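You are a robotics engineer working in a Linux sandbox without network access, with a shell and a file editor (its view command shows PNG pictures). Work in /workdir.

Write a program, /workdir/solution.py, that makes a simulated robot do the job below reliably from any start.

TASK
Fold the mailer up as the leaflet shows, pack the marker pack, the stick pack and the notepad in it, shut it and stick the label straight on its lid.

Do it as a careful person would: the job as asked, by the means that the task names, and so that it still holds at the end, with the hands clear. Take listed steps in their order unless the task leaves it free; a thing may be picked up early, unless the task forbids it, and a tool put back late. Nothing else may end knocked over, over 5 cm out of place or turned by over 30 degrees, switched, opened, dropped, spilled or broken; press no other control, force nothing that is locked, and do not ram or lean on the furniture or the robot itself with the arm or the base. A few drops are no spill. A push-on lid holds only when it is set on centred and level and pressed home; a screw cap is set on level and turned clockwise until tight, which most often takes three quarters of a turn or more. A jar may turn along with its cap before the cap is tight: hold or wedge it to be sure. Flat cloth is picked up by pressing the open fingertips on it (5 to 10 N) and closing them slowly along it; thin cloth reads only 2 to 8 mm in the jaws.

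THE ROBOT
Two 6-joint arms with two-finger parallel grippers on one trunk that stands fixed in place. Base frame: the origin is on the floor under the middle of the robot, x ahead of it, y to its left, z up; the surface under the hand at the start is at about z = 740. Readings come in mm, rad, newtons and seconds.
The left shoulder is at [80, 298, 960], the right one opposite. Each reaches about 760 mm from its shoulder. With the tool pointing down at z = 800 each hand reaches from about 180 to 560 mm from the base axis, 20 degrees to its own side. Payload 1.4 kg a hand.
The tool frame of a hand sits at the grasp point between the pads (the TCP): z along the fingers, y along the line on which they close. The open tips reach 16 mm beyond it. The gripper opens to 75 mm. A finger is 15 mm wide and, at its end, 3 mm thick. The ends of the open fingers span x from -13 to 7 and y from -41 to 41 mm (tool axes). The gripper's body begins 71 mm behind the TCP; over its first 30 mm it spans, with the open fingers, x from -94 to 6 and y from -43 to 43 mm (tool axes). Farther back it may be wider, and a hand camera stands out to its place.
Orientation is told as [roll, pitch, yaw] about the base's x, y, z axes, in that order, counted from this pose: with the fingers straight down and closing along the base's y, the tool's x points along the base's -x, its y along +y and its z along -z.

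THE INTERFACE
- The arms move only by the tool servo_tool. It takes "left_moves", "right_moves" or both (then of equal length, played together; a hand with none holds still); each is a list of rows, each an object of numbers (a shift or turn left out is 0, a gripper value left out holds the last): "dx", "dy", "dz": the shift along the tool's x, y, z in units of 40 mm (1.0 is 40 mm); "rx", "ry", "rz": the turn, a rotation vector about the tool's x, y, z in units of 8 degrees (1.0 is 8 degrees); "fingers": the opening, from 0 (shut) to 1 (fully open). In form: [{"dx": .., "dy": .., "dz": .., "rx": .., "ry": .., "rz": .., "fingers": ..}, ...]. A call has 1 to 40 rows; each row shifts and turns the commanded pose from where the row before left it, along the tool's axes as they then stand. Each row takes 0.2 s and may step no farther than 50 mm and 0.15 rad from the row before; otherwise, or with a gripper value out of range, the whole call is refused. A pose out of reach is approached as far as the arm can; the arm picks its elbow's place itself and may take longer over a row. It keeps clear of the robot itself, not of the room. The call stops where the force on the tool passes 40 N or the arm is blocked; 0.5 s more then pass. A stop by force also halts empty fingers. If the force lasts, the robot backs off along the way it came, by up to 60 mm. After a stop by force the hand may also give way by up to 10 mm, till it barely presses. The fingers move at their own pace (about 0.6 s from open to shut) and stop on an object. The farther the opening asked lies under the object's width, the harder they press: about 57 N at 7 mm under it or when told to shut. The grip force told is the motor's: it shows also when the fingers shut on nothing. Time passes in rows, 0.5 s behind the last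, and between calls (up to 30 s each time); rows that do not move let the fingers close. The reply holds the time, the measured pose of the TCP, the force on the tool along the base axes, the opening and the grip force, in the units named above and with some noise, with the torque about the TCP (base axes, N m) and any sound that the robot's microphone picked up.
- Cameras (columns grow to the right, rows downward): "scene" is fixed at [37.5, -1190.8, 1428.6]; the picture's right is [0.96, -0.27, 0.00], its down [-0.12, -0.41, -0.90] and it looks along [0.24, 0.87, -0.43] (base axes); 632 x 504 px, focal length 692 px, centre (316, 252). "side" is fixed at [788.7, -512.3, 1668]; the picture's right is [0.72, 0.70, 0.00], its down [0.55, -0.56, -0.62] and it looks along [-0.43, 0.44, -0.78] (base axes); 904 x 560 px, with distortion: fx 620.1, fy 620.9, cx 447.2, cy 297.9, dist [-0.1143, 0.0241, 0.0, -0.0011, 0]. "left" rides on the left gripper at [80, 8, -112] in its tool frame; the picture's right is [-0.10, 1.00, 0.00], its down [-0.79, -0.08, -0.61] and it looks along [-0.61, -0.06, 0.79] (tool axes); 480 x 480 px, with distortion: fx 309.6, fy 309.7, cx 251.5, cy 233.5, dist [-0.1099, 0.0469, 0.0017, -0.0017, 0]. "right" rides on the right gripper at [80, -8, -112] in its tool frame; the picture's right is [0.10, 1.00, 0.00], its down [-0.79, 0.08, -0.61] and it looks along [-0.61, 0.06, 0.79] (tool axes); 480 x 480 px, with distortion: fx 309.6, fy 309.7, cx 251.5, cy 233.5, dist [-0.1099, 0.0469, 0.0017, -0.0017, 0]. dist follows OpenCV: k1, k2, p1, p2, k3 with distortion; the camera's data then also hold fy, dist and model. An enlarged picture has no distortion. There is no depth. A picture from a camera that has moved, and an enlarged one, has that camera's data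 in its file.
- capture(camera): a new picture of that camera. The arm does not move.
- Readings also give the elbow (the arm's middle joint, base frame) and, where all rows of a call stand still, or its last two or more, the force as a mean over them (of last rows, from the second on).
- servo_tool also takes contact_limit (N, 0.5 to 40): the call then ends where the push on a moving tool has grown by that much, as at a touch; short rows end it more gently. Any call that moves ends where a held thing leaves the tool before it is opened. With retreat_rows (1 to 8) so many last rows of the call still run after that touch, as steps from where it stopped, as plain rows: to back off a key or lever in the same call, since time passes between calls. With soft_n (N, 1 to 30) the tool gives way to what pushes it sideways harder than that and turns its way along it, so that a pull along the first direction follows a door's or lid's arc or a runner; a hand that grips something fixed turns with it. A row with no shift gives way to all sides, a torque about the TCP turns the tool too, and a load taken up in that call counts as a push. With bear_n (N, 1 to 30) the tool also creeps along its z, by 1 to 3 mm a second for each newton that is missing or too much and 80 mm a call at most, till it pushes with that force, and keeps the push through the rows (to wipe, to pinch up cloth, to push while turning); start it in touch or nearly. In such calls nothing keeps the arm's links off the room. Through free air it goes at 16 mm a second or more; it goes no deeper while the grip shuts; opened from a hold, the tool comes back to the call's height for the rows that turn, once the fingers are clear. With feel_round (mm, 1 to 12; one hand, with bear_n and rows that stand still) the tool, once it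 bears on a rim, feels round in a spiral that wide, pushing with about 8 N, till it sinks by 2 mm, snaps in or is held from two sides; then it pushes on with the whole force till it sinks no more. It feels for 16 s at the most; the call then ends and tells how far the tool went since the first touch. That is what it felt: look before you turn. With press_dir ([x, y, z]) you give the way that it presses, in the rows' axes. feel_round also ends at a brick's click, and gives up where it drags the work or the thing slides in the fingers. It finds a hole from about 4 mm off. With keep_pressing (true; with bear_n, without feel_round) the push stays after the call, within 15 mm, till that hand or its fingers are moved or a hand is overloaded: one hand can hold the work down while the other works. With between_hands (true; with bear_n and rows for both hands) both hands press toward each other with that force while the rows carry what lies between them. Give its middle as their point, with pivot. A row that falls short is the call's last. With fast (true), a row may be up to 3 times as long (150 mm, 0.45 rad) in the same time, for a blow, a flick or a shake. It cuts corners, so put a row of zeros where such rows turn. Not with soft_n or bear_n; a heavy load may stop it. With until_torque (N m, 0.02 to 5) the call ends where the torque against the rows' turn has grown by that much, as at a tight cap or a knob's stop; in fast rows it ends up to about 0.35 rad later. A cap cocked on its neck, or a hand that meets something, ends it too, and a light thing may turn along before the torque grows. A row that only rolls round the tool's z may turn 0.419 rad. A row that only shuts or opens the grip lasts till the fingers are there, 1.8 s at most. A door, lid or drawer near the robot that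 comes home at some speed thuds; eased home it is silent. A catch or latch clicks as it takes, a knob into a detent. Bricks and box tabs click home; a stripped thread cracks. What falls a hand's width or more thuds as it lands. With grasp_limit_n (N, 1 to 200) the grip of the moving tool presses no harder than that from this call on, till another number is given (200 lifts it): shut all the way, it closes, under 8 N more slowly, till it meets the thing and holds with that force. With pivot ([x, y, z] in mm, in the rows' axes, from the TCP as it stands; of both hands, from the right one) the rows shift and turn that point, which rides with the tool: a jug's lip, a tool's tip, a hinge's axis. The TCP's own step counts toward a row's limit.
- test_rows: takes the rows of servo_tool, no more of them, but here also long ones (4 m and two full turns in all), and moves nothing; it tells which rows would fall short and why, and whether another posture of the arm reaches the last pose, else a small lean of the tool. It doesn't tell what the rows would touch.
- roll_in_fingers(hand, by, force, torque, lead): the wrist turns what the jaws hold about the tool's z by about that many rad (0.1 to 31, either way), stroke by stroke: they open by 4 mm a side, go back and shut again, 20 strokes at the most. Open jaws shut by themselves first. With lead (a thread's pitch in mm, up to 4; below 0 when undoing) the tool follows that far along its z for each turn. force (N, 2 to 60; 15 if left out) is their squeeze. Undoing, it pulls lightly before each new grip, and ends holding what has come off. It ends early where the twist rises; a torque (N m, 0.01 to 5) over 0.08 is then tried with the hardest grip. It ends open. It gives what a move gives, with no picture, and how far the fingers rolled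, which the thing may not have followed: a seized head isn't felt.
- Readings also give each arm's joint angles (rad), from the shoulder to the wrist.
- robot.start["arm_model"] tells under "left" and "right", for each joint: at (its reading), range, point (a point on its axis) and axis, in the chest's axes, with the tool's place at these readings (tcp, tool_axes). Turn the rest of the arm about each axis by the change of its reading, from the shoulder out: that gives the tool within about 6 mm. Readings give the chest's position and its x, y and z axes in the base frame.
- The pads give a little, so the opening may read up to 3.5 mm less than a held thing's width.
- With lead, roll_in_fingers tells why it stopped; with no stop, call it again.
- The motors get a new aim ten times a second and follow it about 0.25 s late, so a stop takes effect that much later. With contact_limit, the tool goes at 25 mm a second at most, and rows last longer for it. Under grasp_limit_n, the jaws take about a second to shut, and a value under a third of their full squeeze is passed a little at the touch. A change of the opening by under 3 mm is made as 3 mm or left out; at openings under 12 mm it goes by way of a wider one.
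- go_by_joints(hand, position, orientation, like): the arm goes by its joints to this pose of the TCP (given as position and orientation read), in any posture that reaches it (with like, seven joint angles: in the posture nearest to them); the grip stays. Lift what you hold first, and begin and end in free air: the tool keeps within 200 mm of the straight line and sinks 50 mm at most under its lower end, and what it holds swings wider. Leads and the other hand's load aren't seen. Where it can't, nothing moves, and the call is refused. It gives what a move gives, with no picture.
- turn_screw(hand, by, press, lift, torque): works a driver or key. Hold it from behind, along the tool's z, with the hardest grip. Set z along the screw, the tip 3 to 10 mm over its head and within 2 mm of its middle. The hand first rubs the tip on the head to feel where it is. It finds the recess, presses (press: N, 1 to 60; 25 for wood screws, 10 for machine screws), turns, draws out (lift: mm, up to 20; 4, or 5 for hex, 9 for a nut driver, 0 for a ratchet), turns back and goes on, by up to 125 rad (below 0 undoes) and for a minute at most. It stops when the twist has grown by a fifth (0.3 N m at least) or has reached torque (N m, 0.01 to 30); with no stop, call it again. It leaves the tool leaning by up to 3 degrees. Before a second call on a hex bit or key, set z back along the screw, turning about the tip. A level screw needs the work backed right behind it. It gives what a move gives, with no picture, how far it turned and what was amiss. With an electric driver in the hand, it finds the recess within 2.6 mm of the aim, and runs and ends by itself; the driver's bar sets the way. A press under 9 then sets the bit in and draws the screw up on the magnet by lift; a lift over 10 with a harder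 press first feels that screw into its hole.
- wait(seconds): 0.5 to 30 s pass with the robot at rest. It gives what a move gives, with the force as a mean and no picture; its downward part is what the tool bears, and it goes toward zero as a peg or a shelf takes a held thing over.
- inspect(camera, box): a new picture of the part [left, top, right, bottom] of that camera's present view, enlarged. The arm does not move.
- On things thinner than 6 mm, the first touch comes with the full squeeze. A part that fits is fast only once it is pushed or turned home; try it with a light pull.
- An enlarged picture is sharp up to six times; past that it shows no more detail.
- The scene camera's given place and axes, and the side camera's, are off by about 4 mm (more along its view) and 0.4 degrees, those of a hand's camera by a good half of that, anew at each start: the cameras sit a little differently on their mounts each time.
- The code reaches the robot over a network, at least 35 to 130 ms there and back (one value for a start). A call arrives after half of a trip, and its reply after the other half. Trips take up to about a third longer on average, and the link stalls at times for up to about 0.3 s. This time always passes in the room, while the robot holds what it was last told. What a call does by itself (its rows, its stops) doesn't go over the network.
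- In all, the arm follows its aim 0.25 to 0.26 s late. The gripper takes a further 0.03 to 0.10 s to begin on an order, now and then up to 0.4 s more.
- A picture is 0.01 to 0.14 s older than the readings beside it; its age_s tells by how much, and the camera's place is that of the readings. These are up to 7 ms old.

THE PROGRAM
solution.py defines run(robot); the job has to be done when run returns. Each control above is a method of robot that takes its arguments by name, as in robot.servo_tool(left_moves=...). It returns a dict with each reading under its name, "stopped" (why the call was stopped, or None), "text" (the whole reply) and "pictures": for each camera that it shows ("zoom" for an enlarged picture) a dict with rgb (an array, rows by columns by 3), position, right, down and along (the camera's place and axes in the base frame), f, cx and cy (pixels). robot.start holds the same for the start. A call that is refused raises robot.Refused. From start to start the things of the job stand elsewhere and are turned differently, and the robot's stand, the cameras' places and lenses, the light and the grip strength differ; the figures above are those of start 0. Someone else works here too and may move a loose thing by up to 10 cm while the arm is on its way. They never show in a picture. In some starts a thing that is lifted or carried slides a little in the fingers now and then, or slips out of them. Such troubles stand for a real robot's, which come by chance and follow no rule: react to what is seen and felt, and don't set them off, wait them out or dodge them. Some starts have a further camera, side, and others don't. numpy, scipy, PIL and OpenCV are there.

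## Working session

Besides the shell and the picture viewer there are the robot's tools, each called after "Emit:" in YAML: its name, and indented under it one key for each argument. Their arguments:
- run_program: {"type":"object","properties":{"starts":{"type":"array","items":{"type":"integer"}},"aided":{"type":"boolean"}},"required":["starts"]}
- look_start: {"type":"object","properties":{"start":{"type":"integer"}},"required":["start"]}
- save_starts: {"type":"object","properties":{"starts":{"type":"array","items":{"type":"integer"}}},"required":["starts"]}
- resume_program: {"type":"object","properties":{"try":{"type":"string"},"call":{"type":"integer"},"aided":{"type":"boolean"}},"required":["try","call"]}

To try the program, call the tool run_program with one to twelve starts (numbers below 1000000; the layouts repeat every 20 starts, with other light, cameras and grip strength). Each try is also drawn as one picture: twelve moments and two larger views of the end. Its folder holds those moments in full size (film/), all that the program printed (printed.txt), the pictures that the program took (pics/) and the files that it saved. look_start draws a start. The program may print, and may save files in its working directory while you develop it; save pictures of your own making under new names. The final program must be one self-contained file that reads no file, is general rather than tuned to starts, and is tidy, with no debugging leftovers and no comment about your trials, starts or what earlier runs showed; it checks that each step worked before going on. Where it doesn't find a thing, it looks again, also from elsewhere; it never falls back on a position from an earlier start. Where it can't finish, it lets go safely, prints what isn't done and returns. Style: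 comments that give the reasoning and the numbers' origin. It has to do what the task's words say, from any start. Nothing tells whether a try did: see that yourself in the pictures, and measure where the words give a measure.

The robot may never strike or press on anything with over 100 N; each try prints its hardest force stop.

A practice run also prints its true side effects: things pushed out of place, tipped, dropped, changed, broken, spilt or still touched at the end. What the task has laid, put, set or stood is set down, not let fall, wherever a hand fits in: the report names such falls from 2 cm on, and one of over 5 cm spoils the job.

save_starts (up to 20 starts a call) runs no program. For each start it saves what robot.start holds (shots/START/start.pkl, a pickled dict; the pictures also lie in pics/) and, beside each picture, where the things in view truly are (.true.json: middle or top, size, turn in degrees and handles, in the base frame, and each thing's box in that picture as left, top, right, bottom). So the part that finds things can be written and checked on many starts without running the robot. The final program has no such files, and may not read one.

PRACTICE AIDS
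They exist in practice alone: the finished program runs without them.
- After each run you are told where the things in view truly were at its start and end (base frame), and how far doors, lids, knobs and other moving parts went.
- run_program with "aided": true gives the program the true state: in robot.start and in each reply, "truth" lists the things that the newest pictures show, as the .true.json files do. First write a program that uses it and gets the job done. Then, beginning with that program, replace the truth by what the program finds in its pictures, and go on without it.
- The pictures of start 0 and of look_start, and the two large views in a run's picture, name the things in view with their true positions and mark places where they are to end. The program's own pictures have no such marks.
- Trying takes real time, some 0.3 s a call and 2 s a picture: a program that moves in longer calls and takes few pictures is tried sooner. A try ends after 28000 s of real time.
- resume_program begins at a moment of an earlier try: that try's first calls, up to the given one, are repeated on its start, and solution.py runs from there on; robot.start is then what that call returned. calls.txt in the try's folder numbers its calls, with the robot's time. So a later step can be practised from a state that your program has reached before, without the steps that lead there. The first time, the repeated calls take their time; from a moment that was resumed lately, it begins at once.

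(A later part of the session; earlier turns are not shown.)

View /workdir/v/a.png

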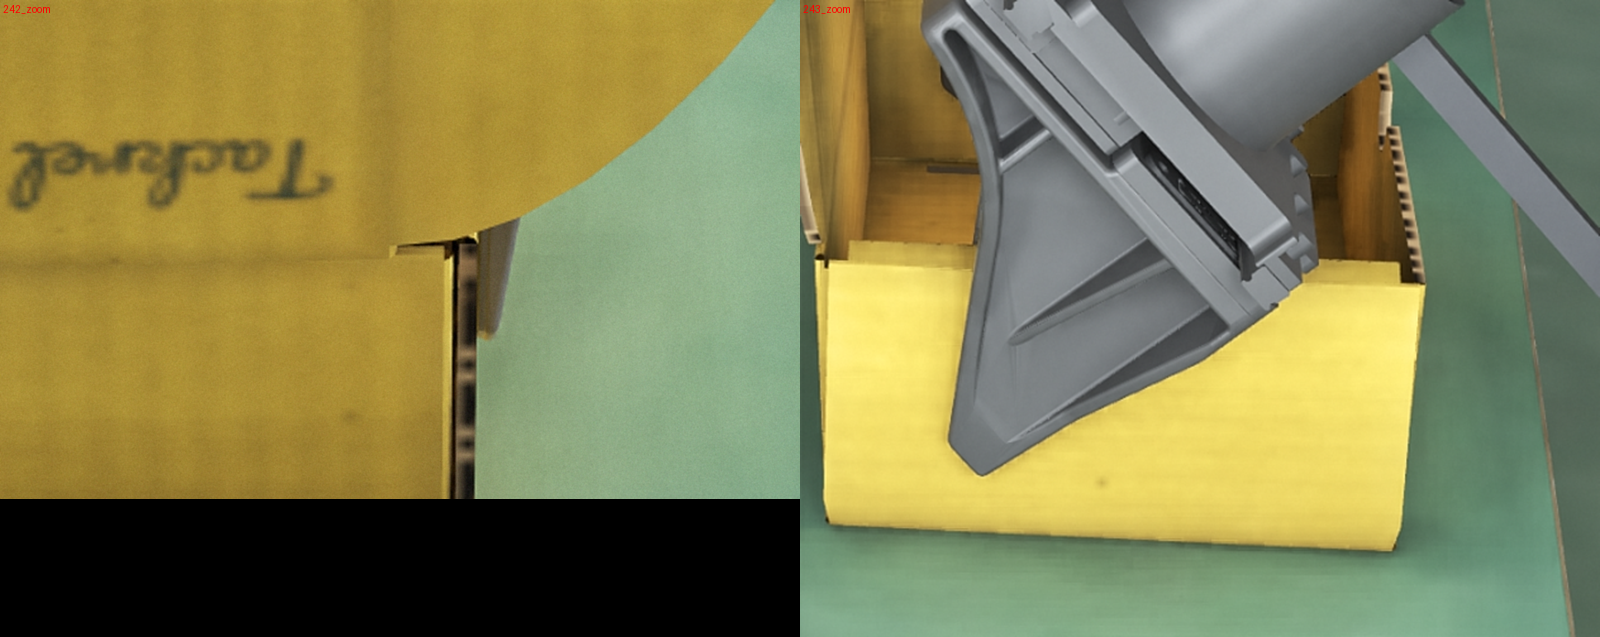

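```bash
cd /workdir && ls -la . src
```

```text
.:
total 3932
drwxr-xr-x  9 agent agent    4096 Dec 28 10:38 .
drwxr-xr-x 22 root  root     4096 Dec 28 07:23 ..
drwxr-xr-x  2 agent agent    4096 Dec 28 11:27 __pycache__
-rw-r--r--  1 agent agent    1000 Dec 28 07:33 c1.py
-rw-r--r--  1 agent agent    1142 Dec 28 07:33 c2.py
-rw-r--r--  1 agent agent 3872518 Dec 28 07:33 cal.pkl
-rw-r--r--  1 agent agent    3622 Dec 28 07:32 calib0.py
-rw-r--r--  1 agent agent     823 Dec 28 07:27 dump.py
-rw-r--r--  1 agent agent    1633 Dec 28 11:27 exp.py
-rw-r--r--  1 agent agent     770 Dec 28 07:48 k1.py
-rwxr-xr-x  1 agent agent     278 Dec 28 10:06 last.sh
-rw-r--r--  1 agent agent    1550 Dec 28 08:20 lay.py
-rw-r--r--  1 agent agent       0 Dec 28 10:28 log.txt
-rwxr-xr-x  1 agent agent     104 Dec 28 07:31 mk.sh
-rwxr-xr-x  1 agent agent     141 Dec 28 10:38 mkx.sh
-rw-r--r--  1 agent agent     353 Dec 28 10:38 off.py
drwxr-xr-x  2 agent agent    4096 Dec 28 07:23 pics
-rw-r--r--  1 agent agent     930 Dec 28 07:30 rect.py
drwxr-xr-x 56 agent agent    4096 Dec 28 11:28 runs
-rw-r--r--  1 agent agent     648 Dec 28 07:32 sheet.py
drwxr-xr-x 42 agent agent    4096 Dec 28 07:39 shots
-rw-r--r--  1 agent agent   47799 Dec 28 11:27 solution.py
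drwxr-xr-x  2 agent agent    4096 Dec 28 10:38 src
drwxr-xr-x  3 agent agent    4096 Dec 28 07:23 start0
-rw-r--r--  1 agent agent     973 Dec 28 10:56 t1.py
drwxr-xr-x  2 agent agent    4096 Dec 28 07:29 v

src:
total 84
drwxr-xr-x 2 agent agent  4096 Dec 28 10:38 .
drwxr-xr-x 9 agent agent  4096 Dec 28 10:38 ..
-rw-r--r-- 1 agent agent  9777 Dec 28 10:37 a_geo.py
-rw-r--r-- 1 agent agent  9300 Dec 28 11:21 b_motion.py
-rw-r--r-- 1 agent agent  4314 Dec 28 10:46 c_room.py
-rw-r--r-- 1 agent agent  4910 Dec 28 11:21 dev.py
-rw-r--r-- 1 agent agent  1205 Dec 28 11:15 dev2.py
-rw-r--r-- 1 agent agent 10962 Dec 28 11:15 e_fold.py
-rw-r--r-- 1 agent agent  5698 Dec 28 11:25 f_steps.py
-rw-r--r-- 1 agent agent  3706 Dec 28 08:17 x_arm.py
-rw-r--r-- 1 agent agent  1019 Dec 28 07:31 x_base.py
-rw-r--r-- 1 agent agent  1277 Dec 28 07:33 x_kin.py
```

```bash
cd /workdir && cat src/a_geo.py src/b_motion.py
```

```text
import functools
import itertools

import cv2
import numpy as np
from scipy import ndimage
from scipy.optimize import least_squares
from scipy.spatial.distance import cdist
from scipy.spatial.transform import Rotation

X, Y, Z = np.eye(3)
TABLE = 740.0                          # height of the table top
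DOWN = np.diag([-1.0, 1.0, -1.0])      # tool axes at roll = pitch = yaw = 0
OTHER = {'left': 'right', 'right': 'left'}


def vec(*values):
    return np.array(values, float)


def unit(v):
    return v / np.linalg.norm(v)


def cos(degrees):
    return np.cos(np.radians(degrees))


def sin(degrees):
    return np.sin(np.radians(degrees))


def turn(axis, degrees=None):
    """Rotation matrix about an axis, or of a rotation vector in rad."""
    axis = np.asarray(axis, float)
    return cv2.Rodrigues(axis if degrees is None else unit(axis) * np.radians(degrees))[0]


def turn_vector(rotation):
    return Rotation.from_matrix(rotation).as_rotvec()


def wrap(degrees):
    return (degrees + 180) % 360 - 180


# ---------------------------------------------------------------- the mailer

CARD = 3.0      # thickness; the creases turn about the middle of the card


def _both_halves(half):
    return half + [(-x, y) for x, y in half[::-1]]


def _panels():
    """The flat blank as measured in pictures from above: name -> (parent, point on the crease,
    crease axis, outline). The origin is the middle of the base, y points to the lid, and a
    positive angle lifts a panel off the table. A trailing + or - tells the side in x."""
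    panels = {
        'base': (None, None, None, _both_halves([(103.4, -64.5), (103.4, 64)])),
        'front': ('base', (0, -64.5), -X, _both_halves([(100.5, -64.5), (100.5, -128.8)])),
        'back': ('base', (0, 64), X, _both_halves([(100.5, 64), (100.5, 129)])),
        'lid': ('back', (0, 129), X, _both_halves([(92.5, 129), (92.5, 253.8)])),
        'flap': ('lid', (0, 253.8), X, _both_halves(
            [(87.7, 253.8), (87.7, 293), (85, 303), (78, 310.5), (68, 313.2)]))}
    ear = [(100.5, 67.2), (157, 67.2), (160.5, 71), (160.5, 111.5), (135, 124.5), (100.5, 126.8)]
    sides = {
        'front ear': ('front', ear[0][0], [(x, -y) for x, y in ear]),
        'back ear': ('back', ear[0][0], ear),
        'outer': ('base', 103.4, [(103.4, -65.6), (169, -65.6), (169, 65.6), (103.4, 65.6)]),
        'top': ('outer', 169, [(169, -62), (175.6, -62), (175.6, 62), (169, 62)]),
        'inner': ('top', 175.6, [(175.6, -62), (239.3, -59.5), (239.3, 59.5), (175.6, 62)]),
        'wing': ('lid', 92.5, [(92.5, 131), (102.6, 134.8), (116, 143.2), (129.3, 158.2),
                               (139.3, 171.5), (148.3, 185.5), (148.3, 228), (92.5, 247.5)])}
    for sign, mark in ((1, '+'), (-1, '-')):
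        for name, (parent, crease, outline) in sides.items():
            panels[name + mark] = (parent + mark if parent in sides else parent, (sign * crease, 0),
                                   -sign * Y, [(sign * x, y) for x, y in outline])
    return panels


PANELS = _panels()


def named(part, side):
    return part + ('+' if side > 0 else '-')


class Mailer:
    """Where the mailer stands and how far each crease is folded, in degrees."""

    def __init__(self, x, y, yaw, folds=None):
        self.x, self.y, self.yaw = x, y, yaw
        self.folds = dict.fromkeys(PANELS, 0.0) | (folds or {})

    def but(self, folds):
        return Mailer(self.x, self.y, self.yaw, self.folds | folds)

    @property
    def axes(self):
        return turn(Z, self.yaw)

    def at(self, x, y, z=0.0):
        """A point of the mailer's frame (z from the table up) in the base frame."""
        return vec(self.x, self.y, TABLE) + self.axes @ vec(x, y, z)

    def local(self, points):
        return (points - self.at(0, 0)) @ self.axes

    def frames(self):
        """For each panel (R, t): R @ (x, y, 0) + t is where its flat point (x, y) now is."""
        frames = {'base': (self.axes, self.at(0, 0, CARD / 2))}
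        for name, (parent, point, axis, _) in PANELS.items():
            if parent:
                (rot, shift), own, point = frames[parent], turn(axis, self.folds[name]), vec(*point, 0)
                frames[name] = rot @ own, shift + rot @ (point - own @ point)
        return frames


# ------------------------------------------------------------------ the arms

MOVING = [0, 1, 3, 4, 5, 6]      # of the seven joints that are read, the third is fixed
# How hard each joint holds its aim (N m/rad), from how far it gives under a known push.
STIFFNESS = vec(300, 330, 300, 15, 13, 7)
# How far friction keeps each joint behind its aim, from the readings after free moves.
FRICTION = np.radians([0.1, 0.28, 0.25, 1.1, 0.9, 0.95])


def _beads(a, b, radius_a, radius_b):
    """Spheres (x, y, z, radius) that fill a tapered rod."""
    count = int(np.linalg.norm(np.subtract(b, a)) / max(6, 0.7 * min(radius_a, radius_b))) + 2
    return np.linspace([*a, radius_a], [*b, radius_b], count)


@functools.cache
def gripper_spheres(side, gap):
    """The gripper in its tool frame: two triangular blades, the body and the camera."""
    parts = [_beads((-82, y, -86), (-6, y, -86), 15, 15) for y in (-30, 0, 30)]
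    for s in (-1, 1):
        y = s * gap / 2
        parts += [_beads((tip, y + 2 * s, 13), (root, y + 13 * s, -68), 3, 13)
                  for tip, root in ((3, -5), (-3, -42), (-4, -80))]
    camera = (92, 8 if side == 'left' else -8, -123)
    return np.vstack(parts + [_beads((-14, 0, -135), camera, 8, 8), [[*camera, 20]]])


class Chain:
    """Kinematics of one arm, from the model that the robot gives at the start."""

    def __init__(self, start, side):
        model, chest = start['arm_model'][side], vec(*start['chest position'])
        self.side = side
        self.zero = vec(*model['at'])[MOVING]
        self.limits = np.array(model['range'])[MOVING]
        self.points = np.array(model['point'])[MOVING] + chest
        self.axes = np.array([unit(vec(*model['axis'][i])) for i in MOVING])
        self.tcp = vec(*model['tcp']) + chest
        self.tool = Rotation.from_matrix(np.array(model['tool_axes']).T).as_matrix()

    def links(self, q):
        rot, shift, points, axes = np.eye(3), np.zeros(3), [], []
        for point, axis, angle in zip(self.points, self.axes, q - self.zero):
            points.append(rot @ point + shift)
            axes.append(rot @ axis)
            own = turn(axis * angle)
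            rot, shift = rot @ own, shift + rot @ (point - own @ point)
        return rot @ self.tcp + shift, rot @ self.tool, np.array(points), np.array(axes)

    def pose(self, q):
        return self.links(q)[:2]

    def solve(self, position, rotation, q):
        """Joint angles near q for a pose, and the miss in mm (a radian counts as 200 mm)."""
        for _ in range(60):
            p, rot, points, axes = self.links(q)
            error = np.r_[position - p, 200 * cv2.Rodrigues(rotation @ rot.T)[0].ravel()]
            if np.abs(error).max() < 0.02:
                break
            jac = np.r_[np.cross(axes, p - points).T, 200 * axes.T]
            step = np.linalg.solve(jac.T @ jac + 25 * np.eye(6), jac.T @ error)
            q = np.clip(q + step * min(1, 0.4 / np.abs(step).max()), *self.limits.T)
        return q, np.linalg.norm(error)

    def give(self, q, point, force):
        """How far the joints give when the tool pushes with this force at this point."""
        _, _, points, axes = self.links(q)
        return np.cross(axes, point - points) @ force / 1000 / STIFFNESS

    def spheres(self, q, gap):
        """The whole arm as spheres: gripper, roll motor, wrist motor and bracket, both links."""
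        p, rot, points, axes = self.links(q)
        hand = gripper_spheres(self.side, 5 * int(np.ceil(max(gap, 0) / 5))).copy()
        hand[:, :3] = hand[:, :3] @ rot.T + p
        wrist = p + rot @ vec(-44, 0, -166)
        outward = unit(points[4] - wrist)
        # The forearm is cranked: it starts 60 mm beside the elbow and is 245 mm long.
        crank = points[3] + turn(axes[2], 13.8) @ unit(points[2] - points[3]) * 245
        return np.vstack([hand, _beads(p + rot @ vec(-44, 0, -120), wrist, 32, 32),
                          _beads(wrist, wrist + 55 * outward, 35, 37), _beads(wrist + 35 * outward, points[3], 36, 45),
                          _beads(points[3], crank, 38, 38), _beads(points[2], points[1], 38, 38)])


def sphere_gap(a, b):
    return (cdist(a[:, :3], b[:, :3]) - a[:, None, 3] - b[None, :, 3]).min()


def outline_distance(points, outline):
    """Distance of 2-D points from a convex outline; 0 inside it."""
    a = np.array(outline, float)
    edge = np.roll(a, -1, 0) - a
    rel = points[:, None] - a
    along = np.clip((rel * edge).sum(2) / (edge * edge).sum(1), 0, 1)
    side = edge[:, 0] * rel[..., 1] - edge[:, 1] * rel[..., 0]
    outside = (side > 0).any(1) & (side < 0).any(1)
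    return np.linalg.norm(rel - along[..., None] * edge, axis=2).min(1) * outside


def panel_gaps(spheres, mailer):
    gaps = {}
    for name, (rot, shift) in mailer.frames().items():
        local = (spheres[:, :3] - shift) @ rot
        gaps[name] = (np.hypot(outline_distance(local[:, :2], PANELS[name][3]), local[:, 2])
                      - spheres[:, 3] - CARD / 2).min()
    return gaps




class Block:
    """A box-shaped thing that stands on the table; its first size lies along the heading yaw."""

    def __init__(self, x, y, yaw, size):
        self.x, self.y, self.yaw, self.size = x, y, yaw, vec(*size)

    axes, at, local = Mailer.axes, Mailer.at, Mailer.local

    def gap(self, spheres):
        beyond = np.abs(self.local(spheres[:, :3]) - self.size[2] / 2 * Z) - self.size / 2
        return (np.linalg.norm(np.maximum(beyond, 0), axis=1) - spheres[:, 3]).min()
class Aim:
    """A place for one hand: the tool has the axes `rot`, its fingers are `gap` mm apart, and the
    end of one finger (`finger` = -1 or 1 along the tool's y; 0 is midway between the two) is at
    `at`. The hand pushes with the force `push`, `back` mm behind that end."""
    back = 0.0

    def __init__(self, at, rot, gap=0.0, finger=0, push=(0, 0, 0), back=0.0):
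        self.at, self.rot, self.gap, self.finger = np.array(at, float), rot, gap, finger
        self.push, self.back = np.array(push, float), back

    def but(self, by=(0, 0, 0), **changes):
        new = Aim(**(vars(self) | changes))
        new.at = new.at + by
        return new

    @property
    def tcp(self):
        return self.at - self.rot @ vec(0, self.finger * max(self.gap, 0) / 2, 16)

    def seen_from(self, finger):
        return self.but(self.rot[:, 1] * (finger - self.finger) * max(self.gap, 0) / 2, finger=finger)

    def toward(self, goal, share):
        own = self.seen_from(goal.finger)
        mix = lambda a, b: a + share * (b - a)
        rot = own.rot @ turn(share * turn_vector(own.rot.T @ goal.rot))
        return Aim(mix(own.at, goal.at), rot, mix(own.gap, goal.gap), goal.finger, mix(own.push, goal.push),
                   mix(own.back, goal.back))


class Arm:
    """One arm: what it was last told, what it reads, and how its readings are off."""

    def __init__(self, start, side):
        self.side, self.chain = side, Chain(start, side)
        self.offset = np.zeros(6)        # true joint angles minus those read
        self.shift = np.zeros(3)         # what the offsets leave over at the present work
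        self.read(start)
        self.rest()

    def read(self, reply):
        get = lambda name: reply[f'{self.side}_{name}']
        self.reading = vec(*get('position')), Rotation.from_euler('xyz', get('orientation')).as_matrix() @ DOWN
        self.q = vec(*get('joint angles'))[MOVING]
        self.force, self.gap = vec(*get('force')), get('opening')

    def rest(self, gap=None):
        """At the start, and after a stop, the command lies where the tool is."""
        self.told, self.aim = self.reading, self.here().but(gap=self.gap if gap is None else gap)
        self.wanted, self.drag = self.joints_for(self.aim, self.q)[0], np.zeros(6)

    def true_pose(self):
        q, _ = self.chain.solve(*self.reading, self.q)
        position, rot = self.chain.pose(q + self.offset)
        return position + self.shift, rot

    def here(self, finger=0):
        position, rot = self.true_pose()
        return Aim(position + 16 * rot[:, 2], rot, self.gap).seen_from(finger)

    def joints_for(self, aim, near=None):
        """Joint angles for an aim and their miss: near the given ones if that reaches it, else
        from a half-bent arm that points at the aim."""
        found = [] if near is None else [self.chain.solve(aim.tcp - self.shift, aim.rot, near)]
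        if not found or found[0][1] > 1:
            way = aim.at - self.chain.points[0]
            q = np.r_[np.arctan2(way[1], way[0]) * self.chain.axes[0, 2], np.radians([35, 100, 45, 90, 0])]
            found.append(self.chain.solve(aim.tcp - self.shift, aim.rot, q))
        return min(found, key=lambda result: round(result[1] / 3))

    def postures(self, aims):
        """For each aim the joint angles as they stand and as they are told, which differ under a
        push; None if an aim is out of reach."""
        postures, q = [], None
        low, high = self.chain.limits.T
        for aim in aims:
            q, miss = self.joints_for(aim, q)
            asked = q + self.chain.give(q, aim.at - aim.back * aim.rot[:, 2], aim.push)
            if miss > 1 or (asked < low + 0.05).any() or (asked > high - 0.05).any():
                return None
            postures.append((q, asked))
        return postures

    def room(self, aims):
        """Spheres of all that the arm fills at these aims. The robot keeps the told poses apart."""
        return np.vstack([self.chain.spheres(q, aim.gap) for aim, pair in zip(aims, self.postures(aims) or [])
                          for q in pair[:1 + aim.push.any()]] + [self.chain.spheres(self.joints_for(aims[0])[0], aims[0].gap)])

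    def between(self, start, goal):
        """Aims up to a goal, at most 30 mm apart. The tool turns as it does when the joints turn
        evenly, so it never passes the end of the wrist's range."""
        q0, q1 = self.joints_for(start)[0], self.joints_for(goal)[0]
        count = int(max(np.abs(q1 - q0).max() / 0.13, np.linalg.norm(goal.tcp - start.tcp) / 30)) + 1
        aims = []
        for share in np.arange(1, count) / count:
            rot = self.chain.pose(q0 + share * (q1 - q0))[1]
            aims.append(Aim(start.tcp + share * (goal.tcp - start.tcp) + 16 * rot[:, 2], rot,
                            start.gap + share * (goal.gap - start.gap)))
        return aims + [goal]

    def spheres(self):
        return self.chain.spheres(self.q + self.offset, self.gap)

    def command(self, aim):
        """The pose to ask for. It lies beyond the aim by what the soft joints give under the push
        and by what friction holds each one back in the way that it is turning."""
        q, _ = self.joints_for(aim, self.wanted)
        self.drag, self.wanted = np.clip(self.drag + 2 * (q - self.wanted), -FRICTION, FRICTION), q
        asked = q - self.offset + self.drag + self.chain.give(q, aim.at - aim.back * aim.rot[:, 2], aim.push)
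        return self.chain.pose(np.clip(asked, *self.chain.limits.T))


def _rows_needed(a, b, step, degrees):
    return max(1, int(np.ceil(max(np.linalg.norm(b[0] - a[0]) / step,
                                  np.degrees(np.linalg.norm(turn_vector(a[1].T @ b[1]))) / degrees) - 1e-6)))


class Rig:
    """The robot, moved by aims in the true base frame."""

    def __init__(self, robot):
        self.robot = robot
        self.arms = {side: Arm(robot.start, side) for side in OTHER}
        self.reply, self.clicks = robot.start, 0

    def take(self, reply):
        self.reply = reply
        self.clicks += reply['text'].count('click')
        for arm in self.arms.values():
            arm.read(reply)
        return reply

    def move(self, paths, step=40, degrees=7.5, **options):
        """Leads each hand through its list of aims; lists for both hands are played together.
        step and degrees are the most that an aim advances in a row of 0.2 s."""
        paths = {side: [path] if isinstance(path, Aim) else list(path) for side, path in paths.items()}
        arms = {side: self.arms[side] for side in paths}
        rows = {side: [] for side in paths}
        for index in range(max(map(len, paths.values()))):
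            goals = {side: path[min(index, len(path) - 1)] for side, path in paths.items()}
            count = max(_rows_needed((arms[side].aim.tcp, arms[side].aim.rot), (goal.tcp, goal.rot), step, degrees)
                        for side, goal in goals.items())
            for share in np.arange(1, count + 1) / count:
                ends = {}
                for side, arm in arms.items():
                    aim = arm.aim.toward(goals[side], share)
                    ends[side] = arm.command(aim), aim.gap
                # A change of push moves the command as well: keep that within a row's limits.
                parts = max(_rows_needed(arms[side].told, pose, max(min(45, 1.3 * step), 10), 8.2)
                            for side, (pose, _) in ends.items())
                for side, (pose, gap) in ends.items():
                    rows[side] += self._rows(arms[side].told, pose, parts, gap)
                    arms[side].told = pose
            for side, arm in arms.items():
                arm.aim = goals[side]
        for first in range(0, len(next(iter(rows.values()))), 40):
            self.take(self.robot.servo_tool(**{f'{side}_moves': own[first:first + 40]
                                               for side, own in rows.items()}, **options))
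            if self.reply['stopped']:
                for arm in arms.values():
                    arm.rest(arm.aim.gap)
                return False
        return True

    @staticmethod
    def _rows(start, end, count, gap):
        spin = turn_vector(start[1].T @ end[1]) / count
        rows = []
        for i in range(count):
            shift = (start[1] @ turn(spin * i)).T @ (end[0] - start[0]) / count
            values = [*shift / 40, *np.degrees(spin) / 8, np.clip(gap / 75, 0, 1)]
            rows.append(dict(zip(('dx', 'dy', 'dz', 'rx', 'ry', 'rz', 'fingers'), map(float, values))))
        return rows

    def go(self, side, *aims, **options):
        return self.move({side: aims}, **options)

    def wait(self, seconds):
        self.take(self.robot.wait(seconds=seconds))

    def touch(self, side, aim, depth=14, force=6):
        """Lowers the fingers in 2 mm steps from the aim till they bear on something. Returns the
        aim at that height, or None. The force reading holds up to 5 N of joint friction."""
        arm = self.arms[side]
        for down in range(0, depth + 1, 2):
            self.go(side, aim.but(-down * Z), step=15)
            if arm.force[2] > force:
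                return aim.but(at=vec(*aim.at[:2], arm.here(aim.finger).at[2] + 0.08 * arm.force[2]))
        return None
```

```bash
cd /workdir && cat src/c_room.py src/e_fold.py
```

```text
# ------------------------------------------------------- finding room to move

CHEST = (130, 370, 870, 930)      # the plate that carries the arms: front, half width, bottom, top


def tool_axes(closing, pointing):
    z = unit(pointing)
    y = unit(closing - z * (closing @ z))
    return np.column_stack([np.cross(y, z), y, z])


def leaning(toward, degrees):
    """A direction that points down and leans by so many degrees toward a level one."""
    return sin(degrees) * toward - cos(degrees) * Z


class Room:
    """What stands on the table, and ways for an arm between it."""

    def __init__(self, rig):
        self.rig = rig
        self.box = None
        self.things = {}        # name -> Block
        self.holding = {}       # side -> the aim at which that hand holds the mailer

    def gap(self, spheres, boxes):
        """The least distance of an arm from the table, the chest, the things and the mailer in
        each of these states."""
        x, y, z, r = spheres.T
        hand = z < TABLE + 300
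        chest = np.linalg.norm(np.maximum(0, [x - CHEST[0], abs(y) - CHEST[1], CHEST[2] - z, z - CHEST[3]]), axis=0) - r
        gaps = [(z - r).min() - TABLE, chest[:-12].min()]
        if hand.any():
            gaps += [min(panel_gaps(spheres[hand], box).values()) for box in boxes]
            gaps += [thing.gap(spheres[hand]) for thing in self.things.values()]
        return min(gaps)

    def clearance(self, side, aims, boxes=(), other=None, touching=45):
        """The least gap at these aims, the last mm of the fingers aside; -inf out of reach. From
        the spheres of the other arm the robot itself keeps some 15 mm."""
        arm = self.rig.arms[side]
        postures = arm.postures(aims)
        if postures is None:
            return -np.inf
        gaps = []
        for aim, (q, asked) in zip(aims, postures):
            spheres = arm.chain.spheres(q, aim.gap)
            gaps.append(self.gap(spheres[(spheres[:, :3] - aim.at) @ aim.rot[:, 2] < -touching] if touching else spheres, boxes))
            if other is not None:
                told = [arm.chain.spheres(asked, aim.gap)] if aim.push.any() else []
                gaps.append(sphere_gap(np.vstack([spheres] + told), other) - 15)
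        return min(gaps)

    def park(self, side, gap=None):
        """A place out to the hand's own side, above all that stands on the table."""
        arm = self.rig.arms[side]
        return Aim((290, 330 if side == 'left' else -330, TABLE + 170), DOWN, arm.aim.gap if gap is None else gap)

    @staticmethod
    def in_way(idle, arm, aims):
        return any(sphere_gap(arm.chain.spheres(arm.joints_for(aim)[0], aim.gap), idle.spheres()) < 30 for aim in aims)

    def travel(self, side, goal, margin=14, make_way=True):
        """Takes a hand through free air to a goal: straight, over the top or by way of its own
        side, whichever comes first with that margin, or else has the most room."""
        arm, other = self.rig.arms[side], self.rig.arms[OTHER[side]]
        start, park = arm.aim.but(push=0 * Z), self.park(side, goal.gap)
        up = lambda aim, height: aim.but(max(0, TABLE + height - aim.at[2]) * Z)
        front = lambda aim: aim.but(-60 * X + 30 * Z)
        ways = [[], [up(start, 90), up(goal, 90)], [up(start, 150), up(goal, 150)], [front(start), front(goal)],
                [park], [up(start, 130), park, up(goal, 130)], [front(start), park, front(goal)],
                [up(start, 270), up(goal, 270)], [park, up(goal, 270)], [up(start, 270), park]]
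        if make_way and other.side not in self.holding and self.in_way(other, arm, arm.between(start, goal)):
            self.travel(other.side, self.park(other.side), make_way=False)
        others, best = other.spheres(), (-np.inf, None)
        ends = min(margin, *[self.clearance(side, [aim], [self.box], others, 0) - 2 for aim in (start, goal)])
        for way in ways:
            path = [aim for a, b in zip([start] + way, way + [goal]) for aim in arm.between(a, b)]
            room = self.clearance(side, path, [self.box], others, 0)
            if room > best[0] or best[1] is None:
                best = room, path
            if room >= ends:
                break
        self.travelled = best[0], ways.index(way)
        return self.rig.move({side: best[1]})


# ------------------------------------------------------------------- folding

HAND = {-1: 'left', 1: 'right'}       # the hand on each side of the mailer's x
SETTING = 8                           # seconds that a crease takes to set while it is held


class Crease:
    """The crease of a panel where it now lies: `out` points along the unfolded panel and `up` is
    the side that it folds to. `along` picks a place on the crease, as on the flat blank."""

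    def __init__(self, box, name, along):
        parent, point, axis, _ = PANELS[name]
        rot, shift = box.frames()[parent]
        self.origin = rot @ (vec(*point, 0) * (1 - abs(axis)) + along * abs(axis)) + shift
        self.axis, self.up = rot @ axis, rot[:, 2]
        self.out = np.cross(self.up, self.axis)

    def radial(self, angle):
        return cos(angle) * self.out + sin(angle) * self.up

    def at(self, angle, radius):
        return self.origin + radius * self.radial(angle)

    def force(self, angle, inward, onward=0.0):
        return onward * self.radial(angle + 90) - inward * self.radial(angle)

    def angle(self, point):
        return np.degrees(np.arctan2((point - self.origin) @ self.up, (point - self.origin) @ self.out))

    def radius(self, point):
        return np.linalg.norm(np.cross(point - self.origin, self.axis))


class Folder:
    def __init__(self, rig, room):
        self.rig, self.room = rig, room
        self.holding = room.holding

    @property
    def box(self):
        return self.room.box

    def best(self, side, plans, boxes=(), others=None):
        """Of several lists of aims for one job, the one with the most room."""
        rooms = [self.room.clearance(side, plan, boxes, others) for plan in plans]
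        return plans[int(np.argmax(rooms))], max(rooms)

    def hold(self, side, spots, work, boxes=(), force=24, sideways=0 * Z):
        """Presses the mailer on the table with shut fingers at one of these spots, leaning away
        from the aims `work` of the other hand."""
        box, other = self.box, self.rig.arms[OTHER[side]].room(work)

        def aim(x, y, lean, way, camera):
            rot = box.axes @ turn(vec(sin(way), -cos(way), 0), lean) @ turn(Z, camera - 180) @ DOWN
            return Aim(box.at(x, y, CARD), rot, push=sideways - force * Z)

        def worth(choice):      # 25 mm are room enough; an upright hand presses more steadily
            return min(self.room.clearance(side, [aim(*choice)], [box, *boxes], other), 25) - choice[2] / 10

        leans = [(0, 0), *itertools.product((20, 38), range(0, 360, 45))]
        choice = max((vec(*spot, *lean, camera) for spot in spots for lean in leans for camera in range(180, 361, 45)), key=worth)
        for _ in range(2):
            choice = max((choice + vec(0, 0, 6, 16, 16) * (0, 0, *step) for step in itertools.product((0, -1, 1), repeat=3)), key=worth)
        self.held_room = worth(choice) + choice[2] / 10
        aim = aim(*choice).but(push=0 * Z)
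        self.room.travel(side, aim.but(25 * Z))
        self.press({side: aim}, force)

    def let_go(self, *sides):
        aims = {side: self.holding.pop(side).but(push=0 * Z) for side in sides}
        self.rig.move({side: [aim.but(4 * Z), aim.but(30 * Z)] for side, aim in aims.items()}, step=20)

    def pad(self, crease, lean, finger, pitch=0.0):
        """Tool axes that turn the pad of one finger toward the crease, the tip ahead. A pitch
        along the crease, away from the robot, lengthens the reach."""
        rot = tool_axes(finger * crease.out, leaning(-crease.out, lean))
        rot = tool_axes(finger * crease.out, cos(pitch) * rot[:, 2] + sin(pitch) * np.sign(crease.axis[0]) * crease.axis)
        return rot

    def peel_path(self, crease, length, push, finger, top=28, gap=75):
        rot = self.pad(crease, 6 if gap > 60 else 10, finger)
        at = lambda angle, radius, *force: Aim(crease.at(angle, radius) - CARD / 2 * Z, rot, gap, finger,
                                               crease.force(angle, *force))
        return [at(0, length + 10, 0), at(0, length, min(push, 8), -6), at(0, length, push, -5), at(0, length, push),
                *[at(angle, length, push, push / 4) for angle in np.linspace(0, top, int(top / 14) + 1)[1:]]]

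    def fold_path(self, crease, length, start, end, finger, gap=75, pitch=0):
        """Wedges the pad under the raised edge, which rides 12 mm above the tip, and goes on with
        the tip on the panel's face."""
        aims = []
        for angle in [start, *range(int(start) + 12, end, 14), end]:
            rot = self.pad(crease, np.interp(angle, (60, 120), (24, 10)), finger, np.interp(angle, (30, 90), (0, pitch)))
            at = crease.at(angle, length) + 12 * rot[:, 2] if angle < 66 else crease.at(angle, length - 14)
            at[2] = max(at[2], TABLE + 3)
            aims.append(Aim(at + CARD / 2 * crease.radial(angle - 90), rot, np.interp(angle, (90, 140), (gap, min(gap, 55))), finger,
                            crease.force(angle, np.interp(angle, (30, 65), (3, 0)), 2)))
        return [aims[0].but(15 * crease.out, push=0 * Z)] + aims

    def lift_path(self, crease, finger):
        """Wedges the pad under a side flap's peeled edge and pushes the flap upright. It curls on
        the way, so the tip draws in."""
        def aim(angle, radius, lean, push):
            return Aim(crease.at(angle, radius), self.pad(crease, lean, finger), 75, finger, crease.force(angle, push, push))
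        return [aim(0.5, 152, 26, 0), aim(0.5, 128, 26, 2), aim(10, 122, 26, 1.5), aim(25, 116, 26, 1), aim(45, 108, 22, 1),
                aim(65, 98, 15, 1), aim(82, 90, 8, 1)]

    def peel(self, side, path, crease, against=0.0, seconds=3):
        """Lifts an edge off the table by the friction of a pad that pushes against it."""
        rig, holder = self.rig, OTHER[side]
        self.room.travel(side, path[0].but(20 * Z))
        floor = rig.touch(side, path[0].but(5 * Z), force=7)
        if floor is None:
            return
        path = [aim.but(floor.at - path[0].at) for aim in path]
        held = self.holding[holder]
        rig.go(side, path[1], step=8)
        rig.move({side: path[2], holder: held.but(push=held.push + against * crease.out)}, step=10)
        rig.move({side: path[3:], holder: [held.but(push=held.push + against * crease.out * (aim.push @ crease.out) / (path[2].push @ crease.out)) for aim in path[3:]]}, step=10)
        rig.wait(seconds)
        clear = path[-1].but(12 * crease.out, push=0 * Z)
        rig.move({side: [clear, clear.but(at=path[0].at + 12 * crease.out + max(12, 0.6 * (clear.at[2] - TABLE)) * Z)], holder: held}, step=20)

    def press(self, aims, force):
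        """Brings fingertips that stand over the card down on it with this force. The height is
        known to about 5 mm and an arm gives 1 mm for 2.5 N, so that goes in steps."""
        self.rig.move({side: aim.but(-3 * Z) for side, aim in aims.items()}, step=15)
        for _ in range(2):
            self.rig.move({side: aim.but(push=-force * Z) for side, aim in aims.items()}, step=15)
            aims = {side: aim.but(np.clip((self.rig.arms[side].force[2] - force) / 2.5, -4, 4) * Z)
                    for side, aim in aims.items()}
        self.holding |= {side: aim.but(push=-force * Z) for side, aim in aims.items()}

    def slide(self, poses, spots):
        """Slides the blank through these poses under a fingertip of each hand."""
        rig, force = self.rig, 10
        rot = turn(Y, -15) @ DOWN
        aims = {side: Aim(self.box.at(*spot, CARD), rot) for side, spot in spots.items()}
        for side, aim in aims.items():
            self.room.travel(side, aim.but(25 * Z))
        self.press(aims, force)
        paths = {}
        for side, spot in spots.items():
            held = self.holding[side]
            shifts = [pose.at(*spot) - self.box.at(*spot) for pose in poses]
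            ways = np.diff([0 * Z] + shifts, axis=0)
            paths[side] = [held.but(shift, push=held.push + 0.3 * force * way / max(np.linalg.norm(way), 3))
                           for shift, way in zip(shifts, ways)]
            self.holding[side] = paths[side][-1]
        rig.move(paths, step=15)
        self.let_go(*spots)

    def twist_path(self, crease, radius, angles, slant, finger):
        """The jaws hold a panel at this radius and turn it. They point along the crease, downward,
        slanted toward the crease by so many degrees."""
        along = crease.axis * -np.sign(crease.axis[2] or 1)
        aims = []
        for angle in angles:
            rot = tool_axes(finger * crease.radial(angle + 90), cos(slant) * along - sin(slant) * crease.radial(angle))
            aims.append(Aim(crease.at(angle, radius) + 16 * rot[:, 2], rot, -10))
        return aims

    def raise_path(self, sign, start, end, last=37):
        """The jaws hold a standing back ear and turn it, and with it the back wall, about the
        wall's crease. The tool ends at the tilt `last`; past 40 degrees its camera would meet the
        front wall."""
        aims = []
        for angle in np.linspace(start, end, int((end - start) / 8) + 2):
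            box = self.box.but({'back': angle})
            tcp = Crease(box, named('back ear', sign), 104).at(92, 42)
            rot = tool_axes(-box.axes[:, 0], leaning(box.axes[:, 1], last + angle - end))
            aims.append(Aim(tcp + 16 * rot[:, 2] + 12 * box.axes[:, 1] * (angle > start), rot, -10, push=-3 * Z * (angle > start)))
        return aims

    def roll_path(self, sign):
        """The back of the inner finger curls a side flap and tips it over the ears while the outer
        finger raises its outer wall; then the inner finger turns the inner wall down. The tool ends
        tilted so far that the edge of its body, 87 mm behind the tips, can press on the roll."""
        box = self.box
        outward, ahead = sign * box.axes[:, 0], box.axes[:, 1]

        def aim(x, z, lean, pitch, gap, push=0.0):
            rot = turn(ahead, sign * lean) @ tool_axes(-box.axes[:, 0], leaning(ahead, pitch))
            return Aim(box.at(sign * x, 34, z), rot, gap, sign, -push * outward)

        return [aim(245, 34, 45, 40, 10), aim(212, 42, 45, 40, 10, 1), aim(180, 66, 45, 42, 20, 1), aim(149, 90, 45, 46, 36, 1),
                aim(108, 101, 45, 50, 46, 1), aim(78, 98, 45, 50, 52, 2), aim(62, 85, 40, 50, 60, 2), aim(57, 66, 22, 50, 54, 1),
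                aim(61, 50, 5, 50, 46), aim(70, 38, 0, 50, 36), aim(84, 31, 0, 50, 22), aim(94, 29, 0, 50, 13)]

    def bear(self, side, aim, force, tries=6):
        """Goes on down from an aim, 2 mm at most a step, till the hand bears with this force."""
        arm = self.rig.arms[side]
        for share in np.minimum(1, -aim.push[2] / force + np.arange(1, tries + 1) / 3):
            aim = aim.but(np.clip((arm.force[2] + aim.push[2]) / 4, -2, 2) * Z, push=-share * force * Z)
            self.rig.go(side, aim, step=6)
        return aim
```

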